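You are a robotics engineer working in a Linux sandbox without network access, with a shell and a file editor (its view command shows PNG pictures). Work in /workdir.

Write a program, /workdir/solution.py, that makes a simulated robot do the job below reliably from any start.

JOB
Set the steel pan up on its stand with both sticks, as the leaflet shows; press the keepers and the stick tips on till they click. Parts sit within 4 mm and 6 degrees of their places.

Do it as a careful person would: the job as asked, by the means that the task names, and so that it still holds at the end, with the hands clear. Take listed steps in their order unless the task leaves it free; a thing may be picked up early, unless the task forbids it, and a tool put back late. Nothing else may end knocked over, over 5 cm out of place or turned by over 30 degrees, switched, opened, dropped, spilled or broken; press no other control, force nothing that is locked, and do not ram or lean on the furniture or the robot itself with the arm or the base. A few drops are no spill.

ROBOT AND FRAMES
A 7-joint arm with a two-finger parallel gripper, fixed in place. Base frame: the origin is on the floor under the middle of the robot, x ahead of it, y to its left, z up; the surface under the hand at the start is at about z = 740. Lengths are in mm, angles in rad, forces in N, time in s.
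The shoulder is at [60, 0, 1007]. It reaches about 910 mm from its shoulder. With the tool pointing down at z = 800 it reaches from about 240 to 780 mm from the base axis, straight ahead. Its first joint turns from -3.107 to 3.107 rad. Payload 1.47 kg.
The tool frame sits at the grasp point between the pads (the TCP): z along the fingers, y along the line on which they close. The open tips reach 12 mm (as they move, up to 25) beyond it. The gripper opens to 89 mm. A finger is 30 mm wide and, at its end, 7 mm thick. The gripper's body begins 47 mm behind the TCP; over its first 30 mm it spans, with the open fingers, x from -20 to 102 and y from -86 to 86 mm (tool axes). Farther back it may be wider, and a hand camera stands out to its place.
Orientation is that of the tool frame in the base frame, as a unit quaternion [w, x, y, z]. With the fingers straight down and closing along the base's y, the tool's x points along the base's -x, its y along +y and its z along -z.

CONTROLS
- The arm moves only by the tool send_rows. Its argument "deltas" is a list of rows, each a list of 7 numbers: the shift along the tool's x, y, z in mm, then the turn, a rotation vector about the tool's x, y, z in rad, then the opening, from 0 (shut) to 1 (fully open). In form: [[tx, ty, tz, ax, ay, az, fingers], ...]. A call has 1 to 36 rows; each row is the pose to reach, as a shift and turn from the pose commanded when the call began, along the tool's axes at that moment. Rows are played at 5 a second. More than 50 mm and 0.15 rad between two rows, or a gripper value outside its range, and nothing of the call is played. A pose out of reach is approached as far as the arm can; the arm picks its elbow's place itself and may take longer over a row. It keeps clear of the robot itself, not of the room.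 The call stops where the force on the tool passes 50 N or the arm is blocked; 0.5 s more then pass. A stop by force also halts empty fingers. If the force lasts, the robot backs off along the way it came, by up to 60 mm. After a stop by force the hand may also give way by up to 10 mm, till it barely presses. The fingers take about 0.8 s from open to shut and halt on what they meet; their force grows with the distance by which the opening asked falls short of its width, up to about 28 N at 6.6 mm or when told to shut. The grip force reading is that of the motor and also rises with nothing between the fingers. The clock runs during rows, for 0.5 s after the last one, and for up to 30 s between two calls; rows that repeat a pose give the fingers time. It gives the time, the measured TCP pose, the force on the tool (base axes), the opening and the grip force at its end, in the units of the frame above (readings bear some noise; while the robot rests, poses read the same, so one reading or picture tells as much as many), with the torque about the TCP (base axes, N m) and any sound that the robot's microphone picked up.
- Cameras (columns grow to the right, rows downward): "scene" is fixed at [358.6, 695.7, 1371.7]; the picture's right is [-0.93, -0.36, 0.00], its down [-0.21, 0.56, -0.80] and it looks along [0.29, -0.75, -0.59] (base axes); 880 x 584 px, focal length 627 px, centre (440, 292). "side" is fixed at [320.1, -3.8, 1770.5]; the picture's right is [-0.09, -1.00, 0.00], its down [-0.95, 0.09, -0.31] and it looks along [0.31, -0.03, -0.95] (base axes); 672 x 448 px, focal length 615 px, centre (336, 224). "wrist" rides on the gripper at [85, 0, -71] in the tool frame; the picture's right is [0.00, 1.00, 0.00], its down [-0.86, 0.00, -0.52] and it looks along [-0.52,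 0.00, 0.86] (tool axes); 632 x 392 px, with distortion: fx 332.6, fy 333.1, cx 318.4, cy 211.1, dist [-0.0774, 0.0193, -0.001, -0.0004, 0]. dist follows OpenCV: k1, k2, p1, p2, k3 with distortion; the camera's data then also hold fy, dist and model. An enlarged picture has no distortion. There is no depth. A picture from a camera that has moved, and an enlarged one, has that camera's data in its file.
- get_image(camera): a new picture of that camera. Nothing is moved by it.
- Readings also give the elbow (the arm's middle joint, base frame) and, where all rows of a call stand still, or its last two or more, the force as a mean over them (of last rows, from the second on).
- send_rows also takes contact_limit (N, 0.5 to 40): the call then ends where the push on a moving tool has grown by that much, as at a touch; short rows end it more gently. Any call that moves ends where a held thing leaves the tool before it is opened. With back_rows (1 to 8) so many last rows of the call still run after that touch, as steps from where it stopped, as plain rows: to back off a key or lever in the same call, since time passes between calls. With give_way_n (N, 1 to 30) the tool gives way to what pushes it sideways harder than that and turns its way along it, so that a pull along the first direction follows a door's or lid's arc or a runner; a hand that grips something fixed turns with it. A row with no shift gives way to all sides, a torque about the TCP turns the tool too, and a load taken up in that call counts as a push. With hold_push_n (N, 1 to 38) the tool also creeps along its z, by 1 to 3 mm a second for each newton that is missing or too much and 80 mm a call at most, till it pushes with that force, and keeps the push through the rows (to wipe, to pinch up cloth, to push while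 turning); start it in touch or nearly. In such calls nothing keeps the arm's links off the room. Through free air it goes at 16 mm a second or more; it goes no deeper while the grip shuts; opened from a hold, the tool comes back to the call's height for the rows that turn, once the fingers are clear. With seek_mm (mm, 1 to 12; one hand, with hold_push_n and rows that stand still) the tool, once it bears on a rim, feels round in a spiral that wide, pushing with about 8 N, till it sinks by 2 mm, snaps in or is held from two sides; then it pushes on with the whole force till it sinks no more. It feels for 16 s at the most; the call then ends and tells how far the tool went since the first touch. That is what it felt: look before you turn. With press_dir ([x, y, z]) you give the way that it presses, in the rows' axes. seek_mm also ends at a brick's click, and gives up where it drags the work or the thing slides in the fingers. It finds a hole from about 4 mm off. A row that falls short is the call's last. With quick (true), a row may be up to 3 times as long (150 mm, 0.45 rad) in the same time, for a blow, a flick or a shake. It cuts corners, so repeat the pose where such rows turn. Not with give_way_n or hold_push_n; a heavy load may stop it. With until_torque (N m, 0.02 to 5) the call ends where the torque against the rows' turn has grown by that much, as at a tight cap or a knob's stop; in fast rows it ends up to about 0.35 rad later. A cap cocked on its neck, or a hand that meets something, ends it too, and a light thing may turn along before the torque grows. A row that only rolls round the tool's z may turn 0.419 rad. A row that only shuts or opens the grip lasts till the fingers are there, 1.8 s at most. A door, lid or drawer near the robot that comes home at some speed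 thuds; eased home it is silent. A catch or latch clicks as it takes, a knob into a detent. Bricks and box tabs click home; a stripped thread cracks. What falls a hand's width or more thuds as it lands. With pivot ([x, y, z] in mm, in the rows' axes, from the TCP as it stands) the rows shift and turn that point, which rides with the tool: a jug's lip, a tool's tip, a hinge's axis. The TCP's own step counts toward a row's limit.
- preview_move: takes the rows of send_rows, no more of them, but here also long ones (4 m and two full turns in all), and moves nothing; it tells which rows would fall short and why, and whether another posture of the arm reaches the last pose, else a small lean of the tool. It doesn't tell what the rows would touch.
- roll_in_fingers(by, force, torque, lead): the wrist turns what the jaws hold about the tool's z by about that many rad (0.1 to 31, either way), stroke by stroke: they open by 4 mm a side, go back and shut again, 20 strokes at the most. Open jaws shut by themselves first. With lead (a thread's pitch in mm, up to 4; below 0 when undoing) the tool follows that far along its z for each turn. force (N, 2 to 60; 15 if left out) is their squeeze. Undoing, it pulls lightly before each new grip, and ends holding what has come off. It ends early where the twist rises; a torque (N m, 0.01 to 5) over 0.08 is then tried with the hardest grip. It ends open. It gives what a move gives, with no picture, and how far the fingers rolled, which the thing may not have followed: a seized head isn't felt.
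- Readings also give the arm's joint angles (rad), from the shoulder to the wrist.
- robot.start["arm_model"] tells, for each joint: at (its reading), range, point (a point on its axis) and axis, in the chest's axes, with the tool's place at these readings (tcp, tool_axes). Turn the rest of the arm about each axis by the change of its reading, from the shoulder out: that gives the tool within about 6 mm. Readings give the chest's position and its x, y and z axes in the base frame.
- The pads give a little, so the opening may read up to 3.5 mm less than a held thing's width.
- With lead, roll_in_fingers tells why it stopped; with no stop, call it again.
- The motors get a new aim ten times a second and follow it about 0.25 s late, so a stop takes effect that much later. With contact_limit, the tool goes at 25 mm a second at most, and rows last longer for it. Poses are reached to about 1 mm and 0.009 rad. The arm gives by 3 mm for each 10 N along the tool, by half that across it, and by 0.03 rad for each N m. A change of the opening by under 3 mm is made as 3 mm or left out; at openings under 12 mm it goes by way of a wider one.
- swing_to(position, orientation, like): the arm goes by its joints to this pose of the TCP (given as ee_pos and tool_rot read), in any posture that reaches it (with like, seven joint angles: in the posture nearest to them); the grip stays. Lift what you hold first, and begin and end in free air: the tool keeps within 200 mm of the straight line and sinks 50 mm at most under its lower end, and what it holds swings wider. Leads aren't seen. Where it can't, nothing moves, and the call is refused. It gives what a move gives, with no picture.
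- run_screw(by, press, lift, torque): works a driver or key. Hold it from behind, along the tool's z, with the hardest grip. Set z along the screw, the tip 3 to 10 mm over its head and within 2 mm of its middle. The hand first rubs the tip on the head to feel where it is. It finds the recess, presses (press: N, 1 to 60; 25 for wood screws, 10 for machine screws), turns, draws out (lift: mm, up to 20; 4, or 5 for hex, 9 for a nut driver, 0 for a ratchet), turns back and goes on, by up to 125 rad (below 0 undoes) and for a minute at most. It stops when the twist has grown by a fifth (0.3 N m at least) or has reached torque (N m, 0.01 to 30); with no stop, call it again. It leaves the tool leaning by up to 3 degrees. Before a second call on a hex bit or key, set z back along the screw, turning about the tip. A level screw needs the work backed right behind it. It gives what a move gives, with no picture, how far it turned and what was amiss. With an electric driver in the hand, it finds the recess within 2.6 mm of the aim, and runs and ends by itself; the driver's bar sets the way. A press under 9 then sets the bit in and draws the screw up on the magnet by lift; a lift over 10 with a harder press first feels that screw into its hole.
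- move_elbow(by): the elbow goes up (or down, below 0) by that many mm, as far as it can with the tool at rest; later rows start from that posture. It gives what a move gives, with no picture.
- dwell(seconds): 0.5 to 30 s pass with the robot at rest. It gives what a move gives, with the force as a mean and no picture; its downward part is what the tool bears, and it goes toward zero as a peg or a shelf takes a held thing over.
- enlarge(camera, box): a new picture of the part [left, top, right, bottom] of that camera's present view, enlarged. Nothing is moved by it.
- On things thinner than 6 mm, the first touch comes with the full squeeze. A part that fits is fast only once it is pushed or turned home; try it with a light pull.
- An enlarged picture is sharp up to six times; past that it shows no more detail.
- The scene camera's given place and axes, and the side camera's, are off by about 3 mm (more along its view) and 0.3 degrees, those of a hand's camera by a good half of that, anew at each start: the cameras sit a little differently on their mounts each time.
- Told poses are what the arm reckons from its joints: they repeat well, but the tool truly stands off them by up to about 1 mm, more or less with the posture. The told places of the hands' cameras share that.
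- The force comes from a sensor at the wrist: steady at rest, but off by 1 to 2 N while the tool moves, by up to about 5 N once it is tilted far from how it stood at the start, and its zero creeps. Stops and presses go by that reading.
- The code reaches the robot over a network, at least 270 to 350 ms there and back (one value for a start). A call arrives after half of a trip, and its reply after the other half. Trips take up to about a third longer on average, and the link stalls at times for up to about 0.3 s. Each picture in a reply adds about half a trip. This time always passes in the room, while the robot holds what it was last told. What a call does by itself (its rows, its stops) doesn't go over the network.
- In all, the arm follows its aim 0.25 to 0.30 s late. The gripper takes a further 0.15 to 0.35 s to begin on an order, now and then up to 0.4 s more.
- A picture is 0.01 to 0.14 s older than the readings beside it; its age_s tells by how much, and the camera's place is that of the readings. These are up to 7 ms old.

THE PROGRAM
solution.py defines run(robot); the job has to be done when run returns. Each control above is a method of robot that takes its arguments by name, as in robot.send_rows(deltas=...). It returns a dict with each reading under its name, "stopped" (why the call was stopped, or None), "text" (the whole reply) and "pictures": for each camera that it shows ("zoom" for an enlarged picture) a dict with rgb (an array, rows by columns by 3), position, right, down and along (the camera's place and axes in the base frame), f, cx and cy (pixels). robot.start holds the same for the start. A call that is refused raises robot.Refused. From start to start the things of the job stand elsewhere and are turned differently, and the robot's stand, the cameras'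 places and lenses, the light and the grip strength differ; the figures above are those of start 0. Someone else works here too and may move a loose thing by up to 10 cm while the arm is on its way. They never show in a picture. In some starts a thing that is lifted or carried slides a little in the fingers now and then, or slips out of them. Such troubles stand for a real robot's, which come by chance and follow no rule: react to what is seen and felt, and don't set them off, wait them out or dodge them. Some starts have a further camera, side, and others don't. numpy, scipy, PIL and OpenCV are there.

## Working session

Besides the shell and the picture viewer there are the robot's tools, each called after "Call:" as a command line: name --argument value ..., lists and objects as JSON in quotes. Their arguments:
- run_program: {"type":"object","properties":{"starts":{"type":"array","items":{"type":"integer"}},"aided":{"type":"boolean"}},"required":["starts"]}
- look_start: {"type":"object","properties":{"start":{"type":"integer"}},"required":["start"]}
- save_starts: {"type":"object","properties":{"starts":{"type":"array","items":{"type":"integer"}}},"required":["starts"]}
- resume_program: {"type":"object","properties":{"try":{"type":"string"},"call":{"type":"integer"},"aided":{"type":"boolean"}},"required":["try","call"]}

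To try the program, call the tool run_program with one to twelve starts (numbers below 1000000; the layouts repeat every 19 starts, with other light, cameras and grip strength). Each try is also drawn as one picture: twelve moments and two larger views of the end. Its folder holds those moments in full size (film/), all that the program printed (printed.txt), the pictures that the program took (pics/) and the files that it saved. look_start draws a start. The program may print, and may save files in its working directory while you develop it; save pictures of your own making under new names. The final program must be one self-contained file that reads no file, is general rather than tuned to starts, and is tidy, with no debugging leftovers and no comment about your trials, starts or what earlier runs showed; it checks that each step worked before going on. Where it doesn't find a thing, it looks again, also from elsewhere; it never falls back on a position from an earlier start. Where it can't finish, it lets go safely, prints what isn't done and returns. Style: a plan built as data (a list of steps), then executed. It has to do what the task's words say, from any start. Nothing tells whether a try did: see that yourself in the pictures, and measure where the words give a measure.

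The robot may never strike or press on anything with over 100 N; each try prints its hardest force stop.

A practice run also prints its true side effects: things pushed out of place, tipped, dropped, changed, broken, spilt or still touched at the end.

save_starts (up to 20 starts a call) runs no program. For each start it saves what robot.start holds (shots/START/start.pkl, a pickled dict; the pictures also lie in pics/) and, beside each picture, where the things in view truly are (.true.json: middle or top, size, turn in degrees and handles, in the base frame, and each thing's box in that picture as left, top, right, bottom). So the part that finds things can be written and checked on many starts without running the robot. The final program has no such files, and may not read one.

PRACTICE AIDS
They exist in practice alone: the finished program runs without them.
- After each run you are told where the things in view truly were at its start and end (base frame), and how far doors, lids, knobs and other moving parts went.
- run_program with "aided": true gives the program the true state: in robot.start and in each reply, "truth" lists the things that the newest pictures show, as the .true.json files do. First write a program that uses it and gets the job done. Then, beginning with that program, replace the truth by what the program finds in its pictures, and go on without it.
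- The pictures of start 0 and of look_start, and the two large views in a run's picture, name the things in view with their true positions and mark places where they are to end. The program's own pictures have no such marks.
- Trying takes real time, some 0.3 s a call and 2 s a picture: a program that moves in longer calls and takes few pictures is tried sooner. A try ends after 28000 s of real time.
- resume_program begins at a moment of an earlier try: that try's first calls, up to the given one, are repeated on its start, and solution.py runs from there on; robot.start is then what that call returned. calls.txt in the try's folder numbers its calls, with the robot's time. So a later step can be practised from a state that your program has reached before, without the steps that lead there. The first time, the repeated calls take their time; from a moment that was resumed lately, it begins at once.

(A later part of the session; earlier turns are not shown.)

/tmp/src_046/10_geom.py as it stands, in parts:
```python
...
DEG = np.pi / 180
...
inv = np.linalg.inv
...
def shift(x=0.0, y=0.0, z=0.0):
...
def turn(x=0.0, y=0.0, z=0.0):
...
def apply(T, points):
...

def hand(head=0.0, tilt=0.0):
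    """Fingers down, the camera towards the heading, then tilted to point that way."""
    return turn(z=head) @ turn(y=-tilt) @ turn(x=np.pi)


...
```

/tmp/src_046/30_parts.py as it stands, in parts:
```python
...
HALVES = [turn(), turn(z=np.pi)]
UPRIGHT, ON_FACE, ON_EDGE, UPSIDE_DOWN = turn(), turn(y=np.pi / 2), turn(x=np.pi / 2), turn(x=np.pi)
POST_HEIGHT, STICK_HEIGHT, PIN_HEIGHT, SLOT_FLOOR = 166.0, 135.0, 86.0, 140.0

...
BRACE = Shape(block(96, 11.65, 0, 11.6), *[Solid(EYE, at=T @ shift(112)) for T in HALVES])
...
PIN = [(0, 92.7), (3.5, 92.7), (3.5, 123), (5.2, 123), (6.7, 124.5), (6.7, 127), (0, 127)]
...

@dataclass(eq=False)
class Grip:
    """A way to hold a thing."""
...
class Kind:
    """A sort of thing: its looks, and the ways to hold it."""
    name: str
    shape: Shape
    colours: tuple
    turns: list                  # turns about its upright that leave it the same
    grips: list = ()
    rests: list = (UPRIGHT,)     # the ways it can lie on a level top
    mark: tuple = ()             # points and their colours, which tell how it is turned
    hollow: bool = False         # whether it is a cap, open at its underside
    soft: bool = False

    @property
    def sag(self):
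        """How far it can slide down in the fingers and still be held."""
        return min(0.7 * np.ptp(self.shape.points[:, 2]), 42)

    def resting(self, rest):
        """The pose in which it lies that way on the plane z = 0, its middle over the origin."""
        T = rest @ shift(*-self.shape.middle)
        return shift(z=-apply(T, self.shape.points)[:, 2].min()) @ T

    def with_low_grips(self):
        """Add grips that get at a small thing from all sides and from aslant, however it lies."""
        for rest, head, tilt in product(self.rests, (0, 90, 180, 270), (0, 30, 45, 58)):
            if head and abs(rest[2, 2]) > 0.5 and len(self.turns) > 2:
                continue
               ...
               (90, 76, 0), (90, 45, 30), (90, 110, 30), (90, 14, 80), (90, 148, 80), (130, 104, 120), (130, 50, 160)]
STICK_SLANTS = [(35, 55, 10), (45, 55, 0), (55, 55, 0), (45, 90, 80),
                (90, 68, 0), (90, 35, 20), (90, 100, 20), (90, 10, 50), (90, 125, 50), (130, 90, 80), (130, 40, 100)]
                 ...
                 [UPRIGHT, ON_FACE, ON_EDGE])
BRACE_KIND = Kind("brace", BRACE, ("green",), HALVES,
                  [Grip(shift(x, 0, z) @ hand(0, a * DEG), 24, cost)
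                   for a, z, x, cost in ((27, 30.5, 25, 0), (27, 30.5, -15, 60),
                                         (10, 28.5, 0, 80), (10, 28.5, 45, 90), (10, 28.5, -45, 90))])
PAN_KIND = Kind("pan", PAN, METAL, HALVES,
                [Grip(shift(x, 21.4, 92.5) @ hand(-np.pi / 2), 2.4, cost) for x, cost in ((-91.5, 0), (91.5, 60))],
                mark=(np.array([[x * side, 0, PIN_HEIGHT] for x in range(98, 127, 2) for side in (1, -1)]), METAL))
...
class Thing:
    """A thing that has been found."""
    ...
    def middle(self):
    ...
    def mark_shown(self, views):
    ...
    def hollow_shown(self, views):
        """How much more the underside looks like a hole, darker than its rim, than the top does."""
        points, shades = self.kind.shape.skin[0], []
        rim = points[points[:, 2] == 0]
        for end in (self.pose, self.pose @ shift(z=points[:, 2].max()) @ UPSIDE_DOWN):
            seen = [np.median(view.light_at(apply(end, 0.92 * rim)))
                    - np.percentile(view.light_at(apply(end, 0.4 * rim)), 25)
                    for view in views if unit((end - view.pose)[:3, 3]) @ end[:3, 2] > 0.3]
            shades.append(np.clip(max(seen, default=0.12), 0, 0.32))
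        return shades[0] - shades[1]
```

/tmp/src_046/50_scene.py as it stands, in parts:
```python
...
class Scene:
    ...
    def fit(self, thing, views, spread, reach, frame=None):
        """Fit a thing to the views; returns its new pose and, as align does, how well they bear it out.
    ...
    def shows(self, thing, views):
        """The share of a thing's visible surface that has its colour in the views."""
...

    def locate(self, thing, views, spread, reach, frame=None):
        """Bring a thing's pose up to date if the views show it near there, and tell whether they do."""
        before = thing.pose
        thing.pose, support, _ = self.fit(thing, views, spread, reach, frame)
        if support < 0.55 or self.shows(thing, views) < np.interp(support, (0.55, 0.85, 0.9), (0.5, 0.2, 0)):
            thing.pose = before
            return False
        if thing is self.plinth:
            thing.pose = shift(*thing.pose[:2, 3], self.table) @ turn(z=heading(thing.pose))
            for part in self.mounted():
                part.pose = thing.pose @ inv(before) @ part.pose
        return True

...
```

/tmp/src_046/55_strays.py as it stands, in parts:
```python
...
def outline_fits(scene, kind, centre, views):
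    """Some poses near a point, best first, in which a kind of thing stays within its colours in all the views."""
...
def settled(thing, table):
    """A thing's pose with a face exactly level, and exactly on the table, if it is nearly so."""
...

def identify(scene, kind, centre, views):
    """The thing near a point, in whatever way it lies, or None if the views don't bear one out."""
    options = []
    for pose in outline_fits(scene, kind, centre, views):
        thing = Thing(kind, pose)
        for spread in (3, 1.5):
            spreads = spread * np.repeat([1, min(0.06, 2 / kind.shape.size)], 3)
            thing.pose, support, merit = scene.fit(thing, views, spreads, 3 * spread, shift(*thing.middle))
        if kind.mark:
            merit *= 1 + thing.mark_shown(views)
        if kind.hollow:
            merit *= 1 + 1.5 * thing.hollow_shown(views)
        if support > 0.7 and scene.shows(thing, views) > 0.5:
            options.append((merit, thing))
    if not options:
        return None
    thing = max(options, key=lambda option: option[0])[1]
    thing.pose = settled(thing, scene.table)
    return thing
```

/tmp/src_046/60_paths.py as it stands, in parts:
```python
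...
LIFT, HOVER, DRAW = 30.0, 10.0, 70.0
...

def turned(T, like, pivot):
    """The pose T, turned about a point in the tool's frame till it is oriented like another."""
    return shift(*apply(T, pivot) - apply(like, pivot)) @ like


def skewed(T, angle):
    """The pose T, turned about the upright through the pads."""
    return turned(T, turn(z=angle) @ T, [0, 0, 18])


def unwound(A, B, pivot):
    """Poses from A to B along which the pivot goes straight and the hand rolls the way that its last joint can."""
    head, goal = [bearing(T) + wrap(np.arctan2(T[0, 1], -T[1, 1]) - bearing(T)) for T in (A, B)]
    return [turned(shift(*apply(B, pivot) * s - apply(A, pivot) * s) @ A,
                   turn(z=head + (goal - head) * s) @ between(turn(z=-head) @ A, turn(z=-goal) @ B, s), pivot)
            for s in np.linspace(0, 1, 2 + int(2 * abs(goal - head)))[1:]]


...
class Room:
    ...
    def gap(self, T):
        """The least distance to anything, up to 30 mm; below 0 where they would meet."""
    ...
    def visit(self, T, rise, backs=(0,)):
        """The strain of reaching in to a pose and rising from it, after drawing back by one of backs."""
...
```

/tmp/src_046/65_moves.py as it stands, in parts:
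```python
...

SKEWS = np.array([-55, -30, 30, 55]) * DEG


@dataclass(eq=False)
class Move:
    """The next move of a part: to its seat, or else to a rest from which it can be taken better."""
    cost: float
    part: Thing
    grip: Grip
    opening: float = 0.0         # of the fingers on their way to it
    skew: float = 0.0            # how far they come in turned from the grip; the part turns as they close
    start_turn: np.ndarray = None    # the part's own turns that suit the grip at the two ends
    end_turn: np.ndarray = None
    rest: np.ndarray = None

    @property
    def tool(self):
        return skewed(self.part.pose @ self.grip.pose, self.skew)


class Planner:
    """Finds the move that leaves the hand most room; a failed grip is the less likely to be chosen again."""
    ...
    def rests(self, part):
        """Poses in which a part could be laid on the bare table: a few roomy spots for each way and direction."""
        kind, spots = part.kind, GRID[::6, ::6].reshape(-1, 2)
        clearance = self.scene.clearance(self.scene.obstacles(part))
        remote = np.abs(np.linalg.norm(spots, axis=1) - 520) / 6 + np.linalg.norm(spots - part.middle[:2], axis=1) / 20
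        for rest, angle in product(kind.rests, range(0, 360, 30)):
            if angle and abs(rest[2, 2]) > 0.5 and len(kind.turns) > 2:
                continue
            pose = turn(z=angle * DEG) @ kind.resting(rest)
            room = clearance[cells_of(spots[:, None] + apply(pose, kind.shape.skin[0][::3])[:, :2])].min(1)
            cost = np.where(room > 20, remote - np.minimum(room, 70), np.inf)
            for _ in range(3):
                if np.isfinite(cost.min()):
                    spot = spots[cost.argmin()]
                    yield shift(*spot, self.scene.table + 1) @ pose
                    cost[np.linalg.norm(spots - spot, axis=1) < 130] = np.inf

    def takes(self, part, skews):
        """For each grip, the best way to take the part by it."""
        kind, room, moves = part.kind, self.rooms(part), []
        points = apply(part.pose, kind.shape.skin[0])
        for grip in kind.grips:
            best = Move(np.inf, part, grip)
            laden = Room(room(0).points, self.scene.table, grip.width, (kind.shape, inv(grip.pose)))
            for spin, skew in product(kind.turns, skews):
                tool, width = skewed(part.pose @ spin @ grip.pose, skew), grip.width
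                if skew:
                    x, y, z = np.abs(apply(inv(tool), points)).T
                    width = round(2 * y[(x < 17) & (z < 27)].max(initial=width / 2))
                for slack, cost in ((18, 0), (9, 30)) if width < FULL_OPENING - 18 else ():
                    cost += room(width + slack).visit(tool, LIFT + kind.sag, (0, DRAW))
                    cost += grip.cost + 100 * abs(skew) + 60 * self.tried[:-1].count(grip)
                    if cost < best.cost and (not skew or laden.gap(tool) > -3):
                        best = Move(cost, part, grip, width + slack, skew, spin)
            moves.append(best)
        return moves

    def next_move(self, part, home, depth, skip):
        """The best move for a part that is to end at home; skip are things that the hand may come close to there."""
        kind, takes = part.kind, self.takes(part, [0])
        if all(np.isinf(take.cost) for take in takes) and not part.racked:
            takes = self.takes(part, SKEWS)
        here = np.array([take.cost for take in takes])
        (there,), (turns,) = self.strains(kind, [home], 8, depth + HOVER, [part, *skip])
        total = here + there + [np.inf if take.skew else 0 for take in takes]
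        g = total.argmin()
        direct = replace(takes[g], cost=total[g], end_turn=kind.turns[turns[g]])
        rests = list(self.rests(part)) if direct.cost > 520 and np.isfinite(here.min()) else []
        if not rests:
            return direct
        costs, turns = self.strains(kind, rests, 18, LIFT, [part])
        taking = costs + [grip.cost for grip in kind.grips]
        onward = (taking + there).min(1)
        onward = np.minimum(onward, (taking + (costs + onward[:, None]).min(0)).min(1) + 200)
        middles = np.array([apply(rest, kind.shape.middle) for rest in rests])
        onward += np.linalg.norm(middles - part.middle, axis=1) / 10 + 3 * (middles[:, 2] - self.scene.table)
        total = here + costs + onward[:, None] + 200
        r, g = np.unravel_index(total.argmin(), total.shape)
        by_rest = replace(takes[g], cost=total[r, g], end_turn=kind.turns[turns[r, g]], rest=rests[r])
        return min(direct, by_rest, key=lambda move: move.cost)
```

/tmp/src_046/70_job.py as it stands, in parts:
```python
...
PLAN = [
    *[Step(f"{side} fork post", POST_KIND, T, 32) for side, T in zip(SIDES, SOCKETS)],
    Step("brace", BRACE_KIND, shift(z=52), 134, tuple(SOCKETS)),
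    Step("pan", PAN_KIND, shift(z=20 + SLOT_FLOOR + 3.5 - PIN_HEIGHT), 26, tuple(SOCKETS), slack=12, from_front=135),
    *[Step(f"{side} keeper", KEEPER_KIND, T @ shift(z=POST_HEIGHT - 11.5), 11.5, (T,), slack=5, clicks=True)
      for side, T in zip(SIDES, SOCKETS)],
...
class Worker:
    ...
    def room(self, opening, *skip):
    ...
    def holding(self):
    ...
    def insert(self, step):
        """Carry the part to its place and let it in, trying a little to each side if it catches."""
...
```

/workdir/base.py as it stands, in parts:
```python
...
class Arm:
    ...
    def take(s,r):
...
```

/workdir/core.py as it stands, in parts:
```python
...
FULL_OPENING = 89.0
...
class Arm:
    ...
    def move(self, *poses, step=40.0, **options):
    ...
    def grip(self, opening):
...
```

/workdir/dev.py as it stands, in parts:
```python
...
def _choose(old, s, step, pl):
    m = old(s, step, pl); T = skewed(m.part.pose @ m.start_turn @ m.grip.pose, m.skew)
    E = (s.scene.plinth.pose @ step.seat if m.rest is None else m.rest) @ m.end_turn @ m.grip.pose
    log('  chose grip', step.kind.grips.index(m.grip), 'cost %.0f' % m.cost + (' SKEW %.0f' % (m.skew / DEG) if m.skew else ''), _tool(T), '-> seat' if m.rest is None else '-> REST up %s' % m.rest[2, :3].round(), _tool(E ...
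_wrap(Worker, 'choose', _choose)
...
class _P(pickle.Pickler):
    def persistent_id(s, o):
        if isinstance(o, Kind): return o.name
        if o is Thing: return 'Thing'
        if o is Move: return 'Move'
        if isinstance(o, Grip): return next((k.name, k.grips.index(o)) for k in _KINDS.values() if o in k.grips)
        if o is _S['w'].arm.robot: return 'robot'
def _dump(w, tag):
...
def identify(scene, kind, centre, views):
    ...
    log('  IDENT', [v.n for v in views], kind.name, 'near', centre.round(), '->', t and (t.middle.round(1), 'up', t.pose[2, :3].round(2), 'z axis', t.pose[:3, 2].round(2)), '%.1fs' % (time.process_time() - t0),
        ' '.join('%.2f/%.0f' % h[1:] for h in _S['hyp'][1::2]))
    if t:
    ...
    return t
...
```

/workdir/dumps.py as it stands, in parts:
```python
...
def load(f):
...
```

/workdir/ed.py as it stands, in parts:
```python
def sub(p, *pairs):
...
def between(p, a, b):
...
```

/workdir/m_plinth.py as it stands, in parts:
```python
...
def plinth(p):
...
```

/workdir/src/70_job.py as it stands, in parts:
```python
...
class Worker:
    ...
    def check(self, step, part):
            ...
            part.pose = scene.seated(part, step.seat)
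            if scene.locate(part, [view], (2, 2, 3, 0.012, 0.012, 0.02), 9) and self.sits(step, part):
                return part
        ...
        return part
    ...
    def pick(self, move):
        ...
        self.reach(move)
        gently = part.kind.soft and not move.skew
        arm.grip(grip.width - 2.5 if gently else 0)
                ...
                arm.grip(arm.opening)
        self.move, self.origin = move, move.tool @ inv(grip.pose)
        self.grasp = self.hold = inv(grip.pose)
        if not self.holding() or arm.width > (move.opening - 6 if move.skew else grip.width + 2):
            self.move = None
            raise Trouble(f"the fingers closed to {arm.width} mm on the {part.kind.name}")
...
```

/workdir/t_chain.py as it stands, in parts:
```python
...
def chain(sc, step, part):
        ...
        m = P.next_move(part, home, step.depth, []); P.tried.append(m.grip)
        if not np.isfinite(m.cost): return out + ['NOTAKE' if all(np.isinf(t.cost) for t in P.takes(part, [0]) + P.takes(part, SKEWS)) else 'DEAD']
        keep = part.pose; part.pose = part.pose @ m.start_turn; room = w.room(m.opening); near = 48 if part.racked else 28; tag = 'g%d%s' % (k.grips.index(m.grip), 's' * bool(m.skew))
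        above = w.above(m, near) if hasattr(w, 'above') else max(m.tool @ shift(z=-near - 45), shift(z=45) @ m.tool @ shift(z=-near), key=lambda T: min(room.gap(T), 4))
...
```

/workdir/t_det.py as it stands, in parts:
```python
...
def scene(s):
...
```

```bash
cd /workdir; ls runs | tail -9; diff -r src /tmp/src_046 && echo same; L=runs/046_start210/log.txt; grep -n "^PERFORM\|IDENT\|TRUTH\|chose\|TROUBLE\|SHORT\|SITS\|DROPPED\|HELD.*pan" $L | sed -n '1,95p' | cut -c1-210
```

```text
045_start209
046_start210
046_start211
046_start212
046_start213
046_start214
046_start215
046_start216
046_start217
same
6:PERFORM right fork post  cpu 1
19:  chose grip 2 cost 16 [698. 340. 905.] tilt 14 cam +0.2 j [0.2 1.1 0.8] over 0 -> seat [ 594. -133.  912.] tilt 14 cam +0.2 j [0.2 0.7 0.5] over 0
41:DROPPED at [591. -39. 992.]
46:  TROUBLE in insert the fork post has left the fingers
47:  TROUBLE in perform the fork post has left the fingers
55:PERFORM right fork post  cpu 10
83:  IDENT [11, 12, 13, 14] fork post near [580. -71. 746.] -> (array([601.1, -66.6, 786.9]), 'up', array([-0.97, -0.  ,  0.24]), 'z axis', array([ 0.12, -0.96,  0.24])) 2.1s 0.52/-4 0.95/297 0.42/-36 0.38/-80 
84:  TRUTH [([710.0, 399.0, 835.0], 0), ([601.0, -66.0, 788.0], 76)]
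114:  IDENT [20, 21, 22, 23] fork post near [588. -16. 799.] -> (array([601.3, -66.1, 787.3]), 'up', array([-0.97,  0.  , -0.24]), 'z axis', array([-0.12,  0.96, -0.24])) 2.5s 0.81/153 0.53/15 0.58/49 0.58/9 0.
115:  TRUTH [([710.0, 399.0, 835.0], 0), ([601.0, -66.0, 788.0], 76)]
116:  chose grip 13 cost 163 [600. -56. 807.] tilt 49 cam +0.8 j [1.  1.1 2.3] over 0 -> seat [ 599. -154.  848.] tilt 55 cam -0.8 j [0.7 1.8 0.8] over 0
147:  SHORT -0.6
155:  SITS right fork post True [ 0.3 -0.1 -1.8] [0. 0. 0.]
157:PERFORM left fork post  cpu 26
158:  chose grip 4 cost 29 [707. 399. 905.] tilt 28 cam +0.5 j [0.4 0.9 1. ] over 0 -> seat [556.  89. 913.] tilt 28 cam +0.5 j [0.  0.2 0. ] over 0
199:  SHORT -1.2
207:  SITS left fork post True [-0.1 -0.1  0.2] [-0.   0.1  0.1]
209:PERFORM brace  cpu 29
210:  chose grip 0 cost 16 [708.  15. 769.] tilt 27 cam +0.5 j [0.6 1.  2. ] over 0 -> seat [581. -47. 822.] tilt 27 cam +0.5 j [0.7 0.8 2. ] over 0
231:DROPPED at [640.  22. 974.]
236:  TROUBLE in insert the brace has left the fingers
237:  TROUBLE in perform the brace has left the fingers
245:PERFORM brace  cpu 30
273:  IDENT [41, 42, 43, 44] brace near [645.  80. 848.] -> (array([660.4,   1.7, 746.9]), 'up', array([ 0.  , -0.02,  1.  ]), 'z axis', array([-0.01, -0.01,  1.  ])) 1.3s 0.90/343 0.21/-176 0.13/-235
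274:  TRUTH [([660.0, 2.0, 746.0], 0)]
275:  chose grip 0 cost 196 [657.  26. 771.] tilt 27 cam +0.5 j [0.6 1.  2.1] over 0 -> seat [582. -47. 822.] tilt 27 cam +0.5 j [0.7 0.8 2. ] over 0
287:  TROUBLE in pick the fingers don't get to the brace
288:  TROUBLE in perform the fingers don't get to the brace
296:PERFORM brace  cpu 35
309:  TROUBLE in perform the brace can't be taken where it lies
317:PERFORM brace  cpu 37
343:  IDENT [53, 54, 55, 56] brace near [645.  80. 847.] -> (array([659.8,   1.8, 748.3]), 'up', array([0.  , 0.09, 1.  ]), 'z axis', array([0.09, 0.01, 1.  ])) 1.3s 0.87/308 0.18/-261 0.22/-189 0.11/-244
344:  TRUTH [([660.0, 2.0, 746.0], 0)]
345:  chose grip 0 cost 156 [659.  27. 773.] tilt 28 cam +0.5 j [0.5 1.2 2. ] over 0 -> seat [582. -47. 822.] tilt 27 cam +0.5 j [0.7 0.8 2. ] over 0
381:  SHORT 1.7
389:  SITS brace True [-1.4  0.5  2. ] [ 0.   0.4 -0.1]
391:PERFORM pan  cpu 44
392:  chose grip 0 cost 4 [ 518. -384.  831.] tilt 0 cam +0.0 j [0.  0.9 0.7] over 0 -> seat [ 571. -116.  910.] tilt 0 cam +0.0 j [0.  1.  0.4] over 0
418:  HELD 64 pan 0.98/141 0.98/141 0.98/141 0.60/31 
425:  HELD 65 pan 0.99/149 0.97/146 0.99/149 0.66/48 
430:  SHORT 24.6
434:  HELD 66 pan 0.98/146 0.98/146 0.99/147 0.61/35 
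439:  SHORT 24.5
443:  HELD 67 pan 0.99/146 0.99/146 0.99/147 0.61/34 
450:  HELD 68 pan 0.98/145 0.98/145 0.98/144 0.61/35 
455:  SHORT 25.1
459:  HELD 69 pan 0.99/143 0.99/143 0.99/143 0.61/33 
466:  HELD 70 pan 0.99/149 0.99/149 0.99/151 0.61/35 
471:  SHORT 25.1
475:  HELD 71 pan 0.99/147 0.99/147 0.99/146 0.61/33 
482:  HELD 72 pan 0.98/142 0.98/142 0.98/142 0.61/33 
487:  SHORT 24.4
491:  HELD 73 pan 0.97/142 0.98/144 0.97/142 0.65/46 
498:  HELD 74 pan 0.98/144 0.98/145 0.98/145 0.59/28 
503:  SHORT 25.0
506:  TROUBLE in insert the pan doesn't go in
507:  TROUBLE in perform the pan doesn't go in
517:  HELD 75 pan 0.96/143 0.96/143 0.95/141 0.59/28 
526:PERFORM pan  cpu 50
539:  chose grip 0 cost 5 [ 519. -386.  830.] tilt 0 cam -0.0 j [0.  0.9 0.7] over 0 -> seat [ 571. -116.  910.] tilt 0 cam +0.0 j [0.  1.  0.4] over 0
565:  HELD 81 pan 0.98/145 0.99/148 0.99/147 0.66/48 
572:  HELD 82 pan 0.97/147 0.98/145 0.73/70 0.59/29 
579:  HELD 83 pan 0.96/145 0.96/142 0.76/82 0.60/33 
584:  SHORT 25.0
588:  HELD 84 pan 0.97/145 0.97/145 0.76/79 0.58/25 
593:  SHORT 24.7
597:  HELD 85 pan 0.99/148 0.97/144 0.75/78 0.60/30 
602:  SHORT 24.6
606:  HELD 86 pan 0.95/141 0.97/145 0.77/84 0.57/20 
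613:  HELD 87 pan 0.93/135 0.95/136 0.71/66 0.55/17 
620:  HELD 88 pan 0.96/145 0.97/146 0.71/65 0.57/23 
625:  SHORT 24.8
629:  HELD 89 pan 0.96/139 0.95/134 0.75/77 0.62/37 
636:  HELD 90 pan 0.97/143 0.94/136 0.76/79 0.57/21 
641:  SHORT 24.9
645:  HELD 91 pan 0.97/146 0.97/143 0.77/84 0.58/25 
652:  HELD 92 pan 0.96/142 0.96/143 0.77/85 0.59/30 
659:  HELD 93 pan 0.98/145 0.98/145 0.76/79 0.59/28 
664:  SHORT 24.9
667:  TROUBLE in insert the pan doesn't go in
668:  TROUBLE in perform the pan doesn't go in
678:  HELD 94 pan 0.96/142 0.95/140 0.96/142 0.59/31 
687:PERFORM pan  cpu 59
700:  chose grip 0 cost 65 [ 517. -386.  831.] tilt 0 cam -0.0 j [0.  0.9 0.7] over 0 -> seat [ 570. -116.  910.] tilt 0 cam +0.0 j [0.  1.  0.4] over 0
731:  HELD 100 pan 0.96/137 0.96/138 0.72/66 0.59/28 
738:  HELD 101 pan 0.95/140 0.94/139 0.77/83 0.57/24 
743:  SHORT 25.0
747:  HELD 102 pan 0.97/146 0.96/141 0.77/83 0.59/26 
752:  SHORT 25.4
756:  HELD 103 pan 0.97/146 0.97/146 0.79/88 0.61/36 
761:  SHORT 24.8
765:  HELD 104 pan 0.96/142 0.97/144 0.77/89 0.63/42 
772:  HELD 105 pan 0.97/144 0.92/131 0.76/81 0.57/24 
777:  SHORT 24.8
781:  HELD 106 pan 0.97/146 0.97/146 0.78/87 0.59/29 
```

View /workdir/runs/046_start210/film.png

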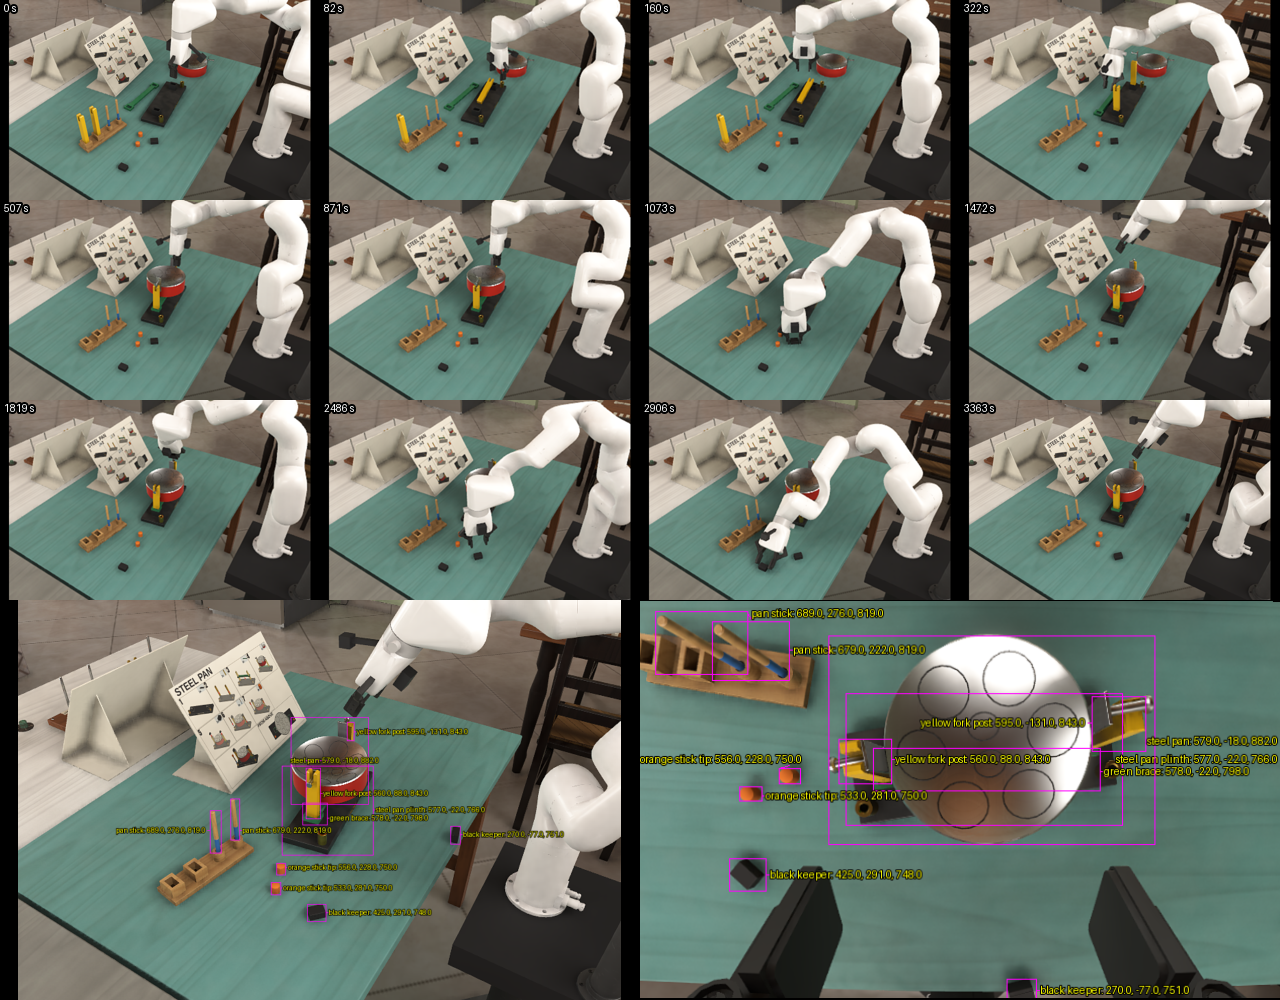

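```bash
cd /workdir; L=runs/046_start210/log.txt; sed -n '150,156p' $L | cut -c1-200; sed -n '283,288p;300,309p' $L | cut -c1-220; n=$(grep -n "SITS pan" $L | head -1 | cut -d: -f1); sed -n "$((n-22)),$((n+2))p" $L | grep -v "  err" | cut -c1-200; echo; echo "support in check, by kind:"; for k in "fork post" brace pan keeper "stick" "stick tip"; do echo -n "$k: "; cat runs/04[2-6]_*/log.txt | grep -A4 "^CHECK" | grep "see \[[0-9]*\] $k [ON]" | sed 's/.*sup \([0-9.]*\).*/\1/' | sort -n | awk '{a[NR]=$1} END{print NR, a[1],a[2],a[3],a[4],a[int(NR*.1)],a[int(NR/2)]}'; done
```

```text
  mv 194s [606.7, -203.4, 881.9] F [-3.1, -0.8, -0.3] M [0.09, -0.27, -0.39] w 34.0 0.1 j [-0.7  0.1  0.6  2.   0.9]  
  err [-0.2 -0.3 -0.8] [ 0.04  0.27 -0.07]
CHECK right fork post  cpu 26
  see [28] plinth OK [-0.3 -0.2 -0.4] [-0.   0.1 -0. ] sup 0.93 col 0.60 at [576.9 -21.  740. ]
  see [28] fork post OK [ 0.3 -0.1 -1.8] [0. 0. 0.] sup 0.87 col 0.92 at [ 594.8 -131.2  758.2]
  SITS right fork post True [ 0.3 -0.1 -1.8] [0. 0. 0.]
STATE 74 perform
  mv 325s [658.1, 12.7, 795.8] F [-1.9, -0.8, 0.1] M [0.11, -0.26, -0.13] w 33.3 0.0 j [-0.4  0.3  0.3  1.  -2. ]  
  err [ 0.3  0.4 -0.5] [ 0.25 -0.05  0.12]
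  see [46] brace OK [ 0.4 -0.1 -0.4] [ 0.   0.1 -0. ] sup 0.98 col 0.97 at [660.2   0.8 740.5]
  mv 329s [656.5, 23.2, 776.8] F [-2.2, -0.5, 0.3] M [0.14, -0.26, -0.14] w 33.3 0.1 j [-0.4  0.3  0.3  1.  -2. ] stopped in row 10: touch 
  TROUBLE in pick the fingers don't get to the brace
  TROUBLE in perform the fingers don't get to the brace
  err [-1.8 -0.8 -1.1] [0.11 0.24 0.03]
  mv 342s [568.1, -280.9, 1078.9] F [-0.7, 0.0, -0.7] M [0.01, -0.15, 0.0] w 88.8 0.0 j [-0.6  0.   0.3  0.9 -0.8]  
  err [-1.4 -0.7 -0.8] [0.08 0.17 0.02]
  route [[570, 0, 1080]] gap 30
  mv 345s [569.1, 0.0, 1079.6] F [-0.3, -0.1, -0.2] M [0.04, -0.07, 0.02] w 88.8 0.0 j [-0.4  0.4  0.2  0.7 -0.1]  
  err [-0.9  0.  -0.4] [ 0.    0.24 -0.  ]
  route [[570, 280, 1080]] gap 30
  mv 348s [570.3, 279.0, 1080.1] F [-0.1, -0.1, -0.3] M [0.04, -0.05, 0.01] w 88.8 0.1 j [-0.3  0.9 -0.4  0.9  0.8]  
  err [ 0.3 -1.   0.1] [0.08 0.24 0.14]
  TROUBLE in perform the brace can't be taken where it lies
  see [136] pan OK [ 0.9 -1.1 -2.8] [-0.2 -0.7  0.1] sup 0.95 col 0.96 at [577.2 -22.  893.2]
  HELD 136 pan 0.95/148 0.95/150 0.95/148 0.74/71 
  see [136] plinth OK [ 1.3 -0.2 -0. ] [-0.   0.  -0.1] sup 0.96 col 0.73 at [577.  -23.5 740. ]
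  see [136] fork post NO [-0. -0.  0.] [0. 0. 0.] sup 0.00 col -1.00 at [ 594.7 -134.1  760. ]
  see [136] fork post OK [-0.2  0.1 -0.1] [-0.3 -0.3  0.1] sup 0.85 col 0.85 at [559.4  87.3 759.9]
  mv 972s [541.8, 63.9, 947.4] F [-0.2, -0.3, -5.5] M [0.47, 0.13, 0.01] w 3.3 25.7 j [-0.4  0.5 -0.1  1.1  0. ]  
  see [137] pan OK [ 1.6 -1.2 -2.7] [-0.1 -0.9  0.1] sup 0.97 col 0.95 at [577.8 -22.4 853. ]
  HELD 137 pan 0.97/145 0.96/149 0.95/148 0.64/42 
  see [137] plinth OK [-0.1  0.7  0. ] [-0.   0.   0.1] sup 0.95 col 0.80 at [577.7 -23.3 740. ]
  see [137] fork post NO [0. 0. 0.] [0. 0. 0.] sup 0.00 col -1.00 at [ 595.6 -133.8  760. ]
  see [137] fork post OK [-0.3  0.2 -0.3] [-0.3 -0.2 -0.1] sup 0.89 col 0.78 at [559.8  87.6 759.7]
  mv 978s [540.4, 62.8, 915.4] F [0.1, 0.1, 0.7] M [-0.68, -0.14, 0.02] w 3.3 25.7 j [-0.3  0.5 -0.2  1.   0.1] stopped in row 17: touch 
  SHORT 4.1
  mv 981s [540.6, 64.2, 914.4] F [0.0, -0.3, -1.0] M [0.07, -0.01, 0.01] w 10.7 0.1 j [-0.3  0.5 -0.1  1.   0.1]  
  mv 985s [540.6, 66.4, 973.1] F [-0.5, -0.1, -0.9] M [0.03, -0.08, 0.02] w 10.7 0.0 j [-0.3  0.5 -0.1  1.1  0.1]  
CHECK pan  cpu 79
  see [138] plinth OK [ 0.1 -0.3  0. ] [-0. -0.  0.] sup 0.92 col 0.74 at [577.4 -23.4 740. ]
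  see [138] pan OK [-0.4  1.7  2.7] [ 0.3  0.5 -0.8] sup 0.66 col 0.96 at [575.9 -24.  820.2]
  SITS pan True [-0.4  1.7  2.7] [ 0.3  0.5 -0.8]
STATE 414 perform
PERFORM right keeper  cpu 79

support in check, by kind:
fork post: 79 0.81 0.86 0.86 0.86 0.87 0.93
brace: 36 0.96 0.97 0.97 0.98 0.97 1.00
pan: 36 0.66 0.93 0.94 0.94 0.94 0.97
keeper: 137 0.86 0.90 0.90 0.93 0.96 1.00
stick: 68 0.93 0.93 0.94 0.95 0.95 1.00
stick tip: 108 0.91 0.95 0.96 0.96 1.00 1.00
```

```bash
cd /workdir; for s in 213 214 217; do L=runs/046_start$s/log.txt; echo "== $s"; n=$(grep -n "the brace has left" $L | head -1 | cut -d: -f1); tail -n +$n $L | grep "IDENT\|TRUTH\|chose\|TROUBLE in perf\|PATCHES\|touch" | head -12 | cut -c1-250; done; python3 - <<'E'
import cv2,glob,numpy as np
ims=[]
for s in (213,214,217):
    f=cv2.imread(f'/workdir/runs/046_start{s}/film.png'); ims.append(f[600:])
cv2.imwrite('/tmp/a.png',np.vstack(ims))
E
```

```text
== 213
  TROUBLE in perform the brace has left the fingers
  PATCHES brace [[661.0, -33.0, 783.0], [662.0, 66.0, 855.0]]
  IDENT [30, 31, 32, 33] brace near [661. -33. 783.] -> (array([667., -21., 746.]), 'up', array([0., 0., 1.]), 'z axis', array([-0.,  0.,  1.])) 1.3s 0.94/414 0.27/-150 0.13/-270
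  TRUTH [([668.0, -22.0, 746.0], 0)]
  chose grip 0 cost 163 [662. -45. 771.] tilt 27 cam +0.5 j [0.5 1.1 2.2] over 0 -> seat [585.  -8. 822.] tilt 27 cam +0.5 j [0.6 0.9 2. ] over 0
  mv 268s [663.7, -37.2, 786.3] F [0.3, -0.1, 0.6] M [0.04, 0.05, -0.02] w 42.0 0.1 j [ 0.5 -0.6  0.   1.   1.9] stopped in row 7: touch 
  TROUBLE in perform the fingers don't get to the brace
  chose grip 1 cost 495 [664. -36. 770.] tilt 27 cam +0.5 j [0.6 0.9 2. ] over 0 -> REST up [0. 0. 1.] [738.  -3. 772.] tilt 27 cam +0.5 j [0.6 0.8 1.6] over 0
  mv 302s [663.4, -37.9, 774.8] F [-0.1, 0.0, 0.7] M [0.03, 0.05, 0.01] w 33.6 0.7 j [ 0.1 -0.4  0.9  1.  -2.1] stopped in row 10: touch 
  TROUBLE in perform the fingers don't get to the brace
  chose grip 1 cost 499 [664. -36. 770.] tilt 27 cam +0.5 j [0.6 0.9 2. ] over 0 -> REST up [0. 0. 1.] [ 708. -138.  772.] tilt 27 cam +0.5 j [0.6 0.9 1.8] over 0
  mv 335s [662.9, -38.2, 775.0] F [0.3, 0.0, 0.5] M [0.03, 0.08, 0.01] w 32.8 0.3 j [ 0.1 -0.4  0.9  1.  -2.1] stopped in row 10: touch 
== 214
  TROUBLE in perform the brace has left the fingers
  PATCHES brace [[673.0, -46.0, 792.0], [659.0, 57.0, 865.0]]
  IDENT [30, 31, 32, 33] brace near [673. -46. 792.] -> None 1.1s 0.67/86 0.10/-197 0.16/-121
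  TRUTH [([677.0, -32.0, 758.0], 45)]
  IDENT [34, 35, 36, 37] brace near [659.  57. 865.] -> (array([675.2, -32.7, 751.3]), 'up', array([-0.  ,  0.24,  0.97]), 'z axis', array([0.24, 0.03, 0.97])) 1.4s 0.80/162 0.19/-235 0.15/-261 0.25/-135
  TRUTH [([677.0, -32.0, 758.0], 45)]
  TROUBLE in perform the brace can't be taken where it lies
  PATCHES brace [[673.0, -47.0, 792.0], [659.0, 58.0, 865.0]]
  IDENT [41, 42, 43, 44] brace near [673. -47. 792.] -> (array([675.8, -32. , 754.6]), 'up', array([0.01, 0.02, 1.  ]), 'z axis', array([ 0.03, -0.01,  1.  ])) 1.2s 0.86/165 0.12/-234 0.06/-345
  TRUTH [([677.0, -32.0, 758.0], 45)]
  TROUBLE in perform the brace can't be taken where it lies
  PATCHES brace [[672.0, -45.0, 792.0], [659.0, 57.0, 866.0]]
== 217
  TROUBLE in perform the brace has left the fingers
  PATCHES brace [[636.0, -36.0, 769.0]]
  IDENT [42, 43, 44, 45] brace near [636. -36. 769.] -> None 1.1s 0.40/-88 0.06/-316
  TRUTH [([657.0, -24.0, 771.0], 89)]
  PATCHES brace [[620.0, -46.0, 780.0]]
  IDENT [51, 52, 53, 54] brace near [620. -46. 780.] -> None 1.0s 0.33/-146 0.12/-291
  TRUTH [([657.0, -24.0, 771.0], 89)]
  TROUBLE in perform the brace or the plinth is nowhere to be seen
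```

View /tmp/a.png

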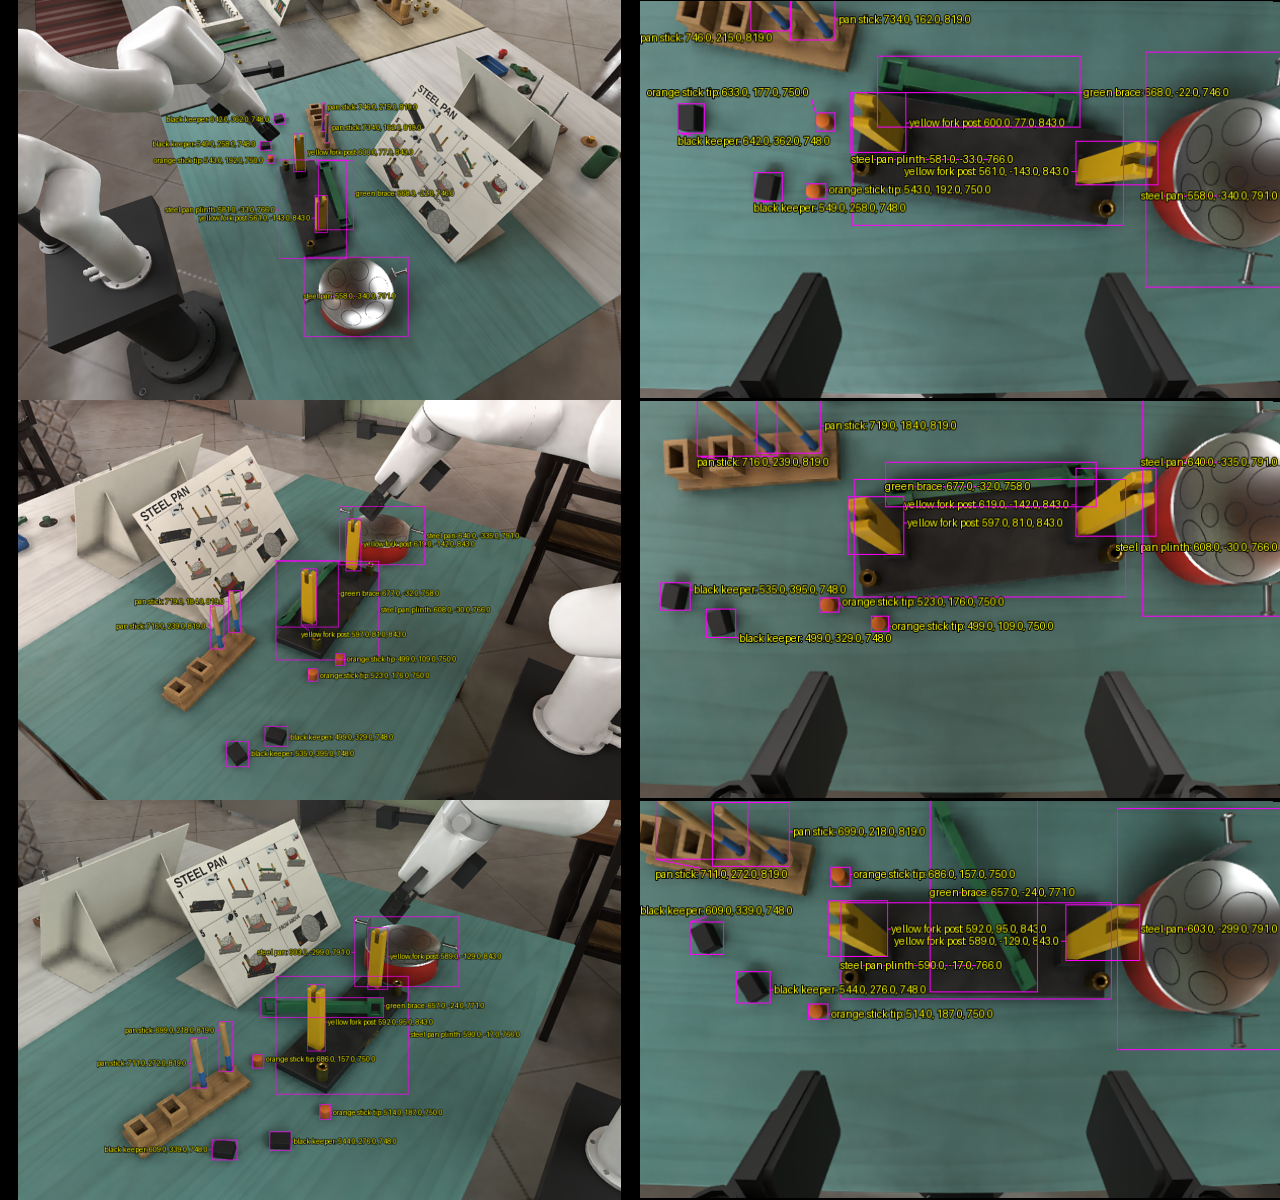

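```bash
cd /workdir; python3 - <<'E'
from ed import *
sub('src/30_parts.py',
("POST_HEIGHT, STICK_HEIGHT, PIN","ASLANT = turn(x=55 * DEG)        # a flat part that is let go like this falls flat\nPOST_HEIGHT, STICK_HEIGHT, PIN"),
("@dataclass(eq=False)\nclass Kind:",'''@dataclass(frozen=True)
class Skew:
    """How the fingers may come in off a grip where there is no room for it; the part gives way as they close."""
    yaw: float = 0.0
    roll: float = 0.0
    back: float = 0.0

    @property
    def cost(self):
        return 100 * (abs(self.yaw) + abs(self.roll)) + 8 * self.back

    def of(self, tool):
        return turned(tool, turn(z=self.yaw) @ tool @ turn(x=self.roll), [0, 0, 18]) @ shift(z=-self.back)


SQUARE = Skew()
YAWS = tuple(Skew(yaw=a * DEG) for a in (-55, -30, 30, 55))
ROLLS = tuple(Skew(roll=a * DEG, back=back) for a in (-45, -25, -12, 0, 12, 25, 45) for back in (0, 4, 7))


@dataclass(eq=False)
class Kind:'''),
("    hollow: bool = False ","    skews: tuple = (SQUARE, *YAWS)\n    hollow: bool = False "),
("# the ways it can lie on a level top","# the ways it can be laid on a level top"),
(between('src/30_parts.py','BRACE_KIND =','PAN_KIND ='),
'''BRACE_KIND = Kind("brace", BRACE, ("green",), HALVES,
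                  [*[Grip(shift(x, 0, z) @ hand(0, a * DEG), 24, cost) for a, z, x, cost in BRACE_HOLDS],
                   *[Grip(shift(x, 22, 6) @ inv(ON_EDGE) @ hand(0, a * DEG) @ camera, 12, 150 + abs(x))
                     for x, a, camera in product((0, -45, 45), (0, -25, 25), HALVES)]],
                  [UPRIGHT, ON_EDGE, ASLANT], skews=YAWS + ROLLS)
'''),
("STICK_SLANTS = [","BRACE_HOLDS = [(27, 30.5, 25, 0), (27, 30.5, -15, 60), (10, 28.5, 0, 80), (10, 28.5, 45, 90), (10, 28.5, -45, 90),\n               (0, 26.5, 0, 120)]\nSTICK_SLANTS = ["),
("    @property\n    def racked(self):",'''    @property
    def upended(self):
        """Its pose if it were turned end for end."""
        return self.pose @ shift(z=2 * self.kind.shape.middle[2]) @ UPSIDE_DOWN

    @property
    def racked(self):'''),
("(self.pose, self.pose @ shift(z=points[:, 2].max()) @ UPSIDE_DOWN)","(self.pose, self.upended)"),
)
T=between('src/60_paths.py','def turned(','def skewed(')
sub('src/60_paths.py',(between('src/60_paths.py','def turned(','def unwound('),''))
sub('src/10_geom.py',("def hand(",T+"def hand("))
sub('src/65_moves.py',
("SKEWS = np.array([-55, -30, 30, 55]) * DEG\n\n\n",""),
("    skew: float = 0.0            # how far they come in turned from the grip; the part turns as they close\n","    skew: Skew = SQUARE\n"),
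("skewed(self.part.pose @ self.grip.pose, self.skew)","self.skew.of(self.part.pose @ self.grip.pose)"),
(between('src/65_moves.py',"                tool, width = skewed(","                        best = Move(cost"),
'''                tool, width = skew.of(part.pose @ spin @ grip.pose), grip.width
                if skew != SQUARE:
                    x, y, z = np.abs(apply(inv(tool), points)).T
                    width = round(2 * y[(x < 17) & (z < 27)].max(initial=width / 2))
                for slack, cost in SLACKS if width < FULL_OPENING - 18 else ():
                    cost += grip.cost + skew.cost + 60 * self.tried[:-1].count(grip)
                    if cost < best.cost:
                        cost += room(width + slack).visit(tool, LIFT + kind.sag, (0, DRAW))
                    if cost < best.cost and (skew == SQUARE or laden.gap(tool) > -3):
'''),
("@dataclass(eq=False)\nclass Move:","SLACKS = ((18, 0), (9, 30), (5, 70))     # how much wider than a part the fingers open, and at what cost\n\n\n@dataclass(eq=False)\nclass Move:"),
("""self.takes(part, [0])
        if all(np.isinf(take.cost) for take in takes) and not part.racked:
            takes = self.takes(part, SKEWS)
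""","""self.takes(part, [SQUARE])
        if all(take.cost > take.grip.cost + 160 for take in takes) and not part.racked:
            takes = self.takes(part, kind.skews)
"""),
("[np.inf if take.skew else 0 for take in takes]","[0 if take.skew == SQUARE else np.inf for take in takes]"),
("        onward = (taking + there).min(1)\n","        aslant = [np.isclose(rest[2, 2], ASLANT[2, 2]) for rest in rests]\n        onward = np.where(aslant, 100, (taking + there).min(1))\n"),
("            if angle and abs(rest[2, 2]) > 0.5 and","            if angle and abs(rest[2, 2]) > 0.9 and"),
)
sub('src/50_scene.py',
("    def locate(self, thing, views, spread, reach, frame=None):","    def locate(self, thing, views, spread, reach, frame=None, least=0.55):"),
("if support < 0.55 or","if support < least or"))
sub('src/70_job.py',
("(2, 2, 3, 0.012, 0.012, 0.02), 9) and self","(2, 2, 3, 0.012, 0.012, 0.02), 9, least=0.75) and self"),
("gently = part.kind.soft and not move.skew","gently = part.kind.soft and move.skew == SQUARE"),
("""        self.move, self.origin = move, move.tool @ inv(grip.pose)
        self.grasp = self.hold = inv(grip.pose)
        if not self.holding() or arm.width > (move.opening - 6 if move.skew else grip.width + 2):
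""","""        self.grasp = self.hold = shift(z=move.skew.back) @ inv(grip.pose)
        self.move, self.origin = move, move.tool @ self.hold
        if not self.holding() or arm.width > (grip.width + 2 if move.skew == SQUARE else move.opening - 3):
"""))
s=open('src/55_strays.py').read().split('def identify(')[0]
s+='''def judged(scene, thing, views):
    """Fit a thing that may lie in any way; returns whether the views bear it out, and how well."""
    kind = thing.kind
    for spread in (3, 1.5):
        spreads = spread * np.repeat([1, min(0.06, 2 / kind.shape.size)], 3)
        thing.pose, support, merit = scene.fit(thing, views, spreads, 3 * spread, shift(*thing.middle))
    merit *= 1 + 0.1 * thing.pose[2, 2]
    if kind.mark:
        merit *= 1 + thing.mark_shown(views)
    if kind.hollow:
        merit *= 1 + 1.5 * thing.hollow_shown(views)
    return support > 0.7 and merit > 10 and scene.shows(thing, views) > 0.5, merit


def identify(scene, kind, centre, views):
    """The thing near a point, in whatever way it lies, or None if the views don't bear one out."""
    things = [Thing(kind, pose) for pose in outline_fits(scene, kind, centre, views)]
    verdicts = {thing: judged(scene, thing, views) for thing in things}
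    twin = Thing(kind, max(verdicts, key=verdicts.get).upended)
    verdicts[twin] = judged(scene, twin, views)
    thing = max(verdicts, key=verdicts.get)
    thing.pose = settled(thing, scene.table)
    return thing if verdicts[thing][0] else None
'''
open('src/55_strays.py','w').write(s)
sub('dev.py',("skewed(m.part.pose @ m.start_turn @ m.grip.pose, m.skew)","m.skew.of(m.part.pose @ m.start_turn @ m.grip.pose)"),
("(' SKEW %.0f' % (m.skew / DEG) if m.skew else '')","(' SKEW %.0f %.0f %.0f' % (m.skew.yaw / DEG, m.skew.roll / DEG, m.skew.back) if m.skew != SQUARE else '') + ' open %.0f' % m.opening"),
("        if o is Move: return 'Move'\n","        if o is Move: return 'Move'\n        if o is Skew: return 'Skew'\n"))
sub('t_chain.py',("P.takes(part, [0]) + P.takes(part, SKEWS)","P.takes(part, k.skews)"),("bool(m.skew)","(m.skew != SQUARE)"))
E
bash build.sh; cat res.sh | head -20; cat > /tmp/t2.py <<'E'
import sys; sys.path.insert(0,'/workdir')
from dumps import *
import time
for f in sys.argv[1:]:
    s,vs,k,c=load('runs/046_start%s.pkl'%f); t=identify(s,k,c,vs)
    if not t: print(f,None); continue
    print(f,t.middle.round(),'up',t.pose[2,:3].round(2),'%.2f/%.0f'%s.fit(t,vs,[.3]*3+[.003]*3,2)[1:])
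    if k is BRACE_KIND:
        s.things.append(t); t0=time.time(); m=Planner(s).next_move(t,s.plinth.pose@PLAN[2].seat,134,[])
        print('   grip',k.grips.index(m.grip),'cost %.0f'%m.cost,m.skew,m.opening,m.rest is not None and m.rest[2,:3].round(2),'%.0fs'%(time.time()-t0))
E
export OMP_NUM_THREADS=1; python3 /tmp/t2.py 210/ident020 210/ident041 213/ident030 214/ident030 214/ident034 214/ident041 217/ident042 217/ident051
```

```text
#!/bin/bash
# res.sh RUN STATE NSTEPS [drop list] : dev build that goes on from a saved state
cd /workdir; sed "s/@WANT@/${4:-none}/" inject.py | sed "s/for w in WANT\]/for w in WANT if w != 'none']/" > /tmp/t1.py
cat >> /tmp/t1.py <<PY

def run(robot):
    w = _load(robot, _DATA); _S['n'] = 0
    left = [s for s in PLAN if not any(np.allclose(t.seat, s.seat) for t in w.scene.mounted())][:$3]
    while left and w.achieve(left[0]): left.pop(0)
    w.park(); print('left', [s.name for s in left])
PY
bash mkresume.sh runs/$1 $2 /tmp/t1.py
210/ident020 [601. -66. 787.] up [-0.97 -0.    0.24] 0.93/252
210/ident041 [660.   2. 747.] up [ 0.   -0.02  1.  ] 0.91/345
   grip 0 cost 196 Skew(yaw=0.0, roll=0.0, back=0.0) 33 False 0s
213/ident030 [667. -21. 746.] up [0. 0. 1.] 0.93/413
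   grip 0 cost 163 Skew(yaw=0.0, roll=0.0, back=0.0) 42 False 0s
214/ident030 None
214/ident034 [677. -32. 759.] up [-0.    0.74  0.68] 0.96/262
   grip 0 cost 448 Skew(yaw=0.0, roll=0.4363323129985824, back=7) 44 [0. 0. 1.] 4s
214/ident041 [677. -32. 759.] up [-0.    0.73  0.69] 0.95/337
   grip 0 cost 443 Skew(yaw=0.0, roll=0.4363323129985824, back=7) 44 [0. 0. 1.] 4s
217/ident042 [658. -24. 771.] up [-0.09  1.   -0.01] 0.95/345
   grip 6 cost 667 Skew(yaw=0.0, roll=0.0, back=0.0) 30 [0.   0.82 0.57] 3s
217/ident051 [657. -24. 771.] up [0.09 1.   0.01] 0.98/319
   grip 7 cost 670 Skew(yaw=0.0, roll=0.0, back=0.0) 30 [0.   0.82 0.57] 3s
```

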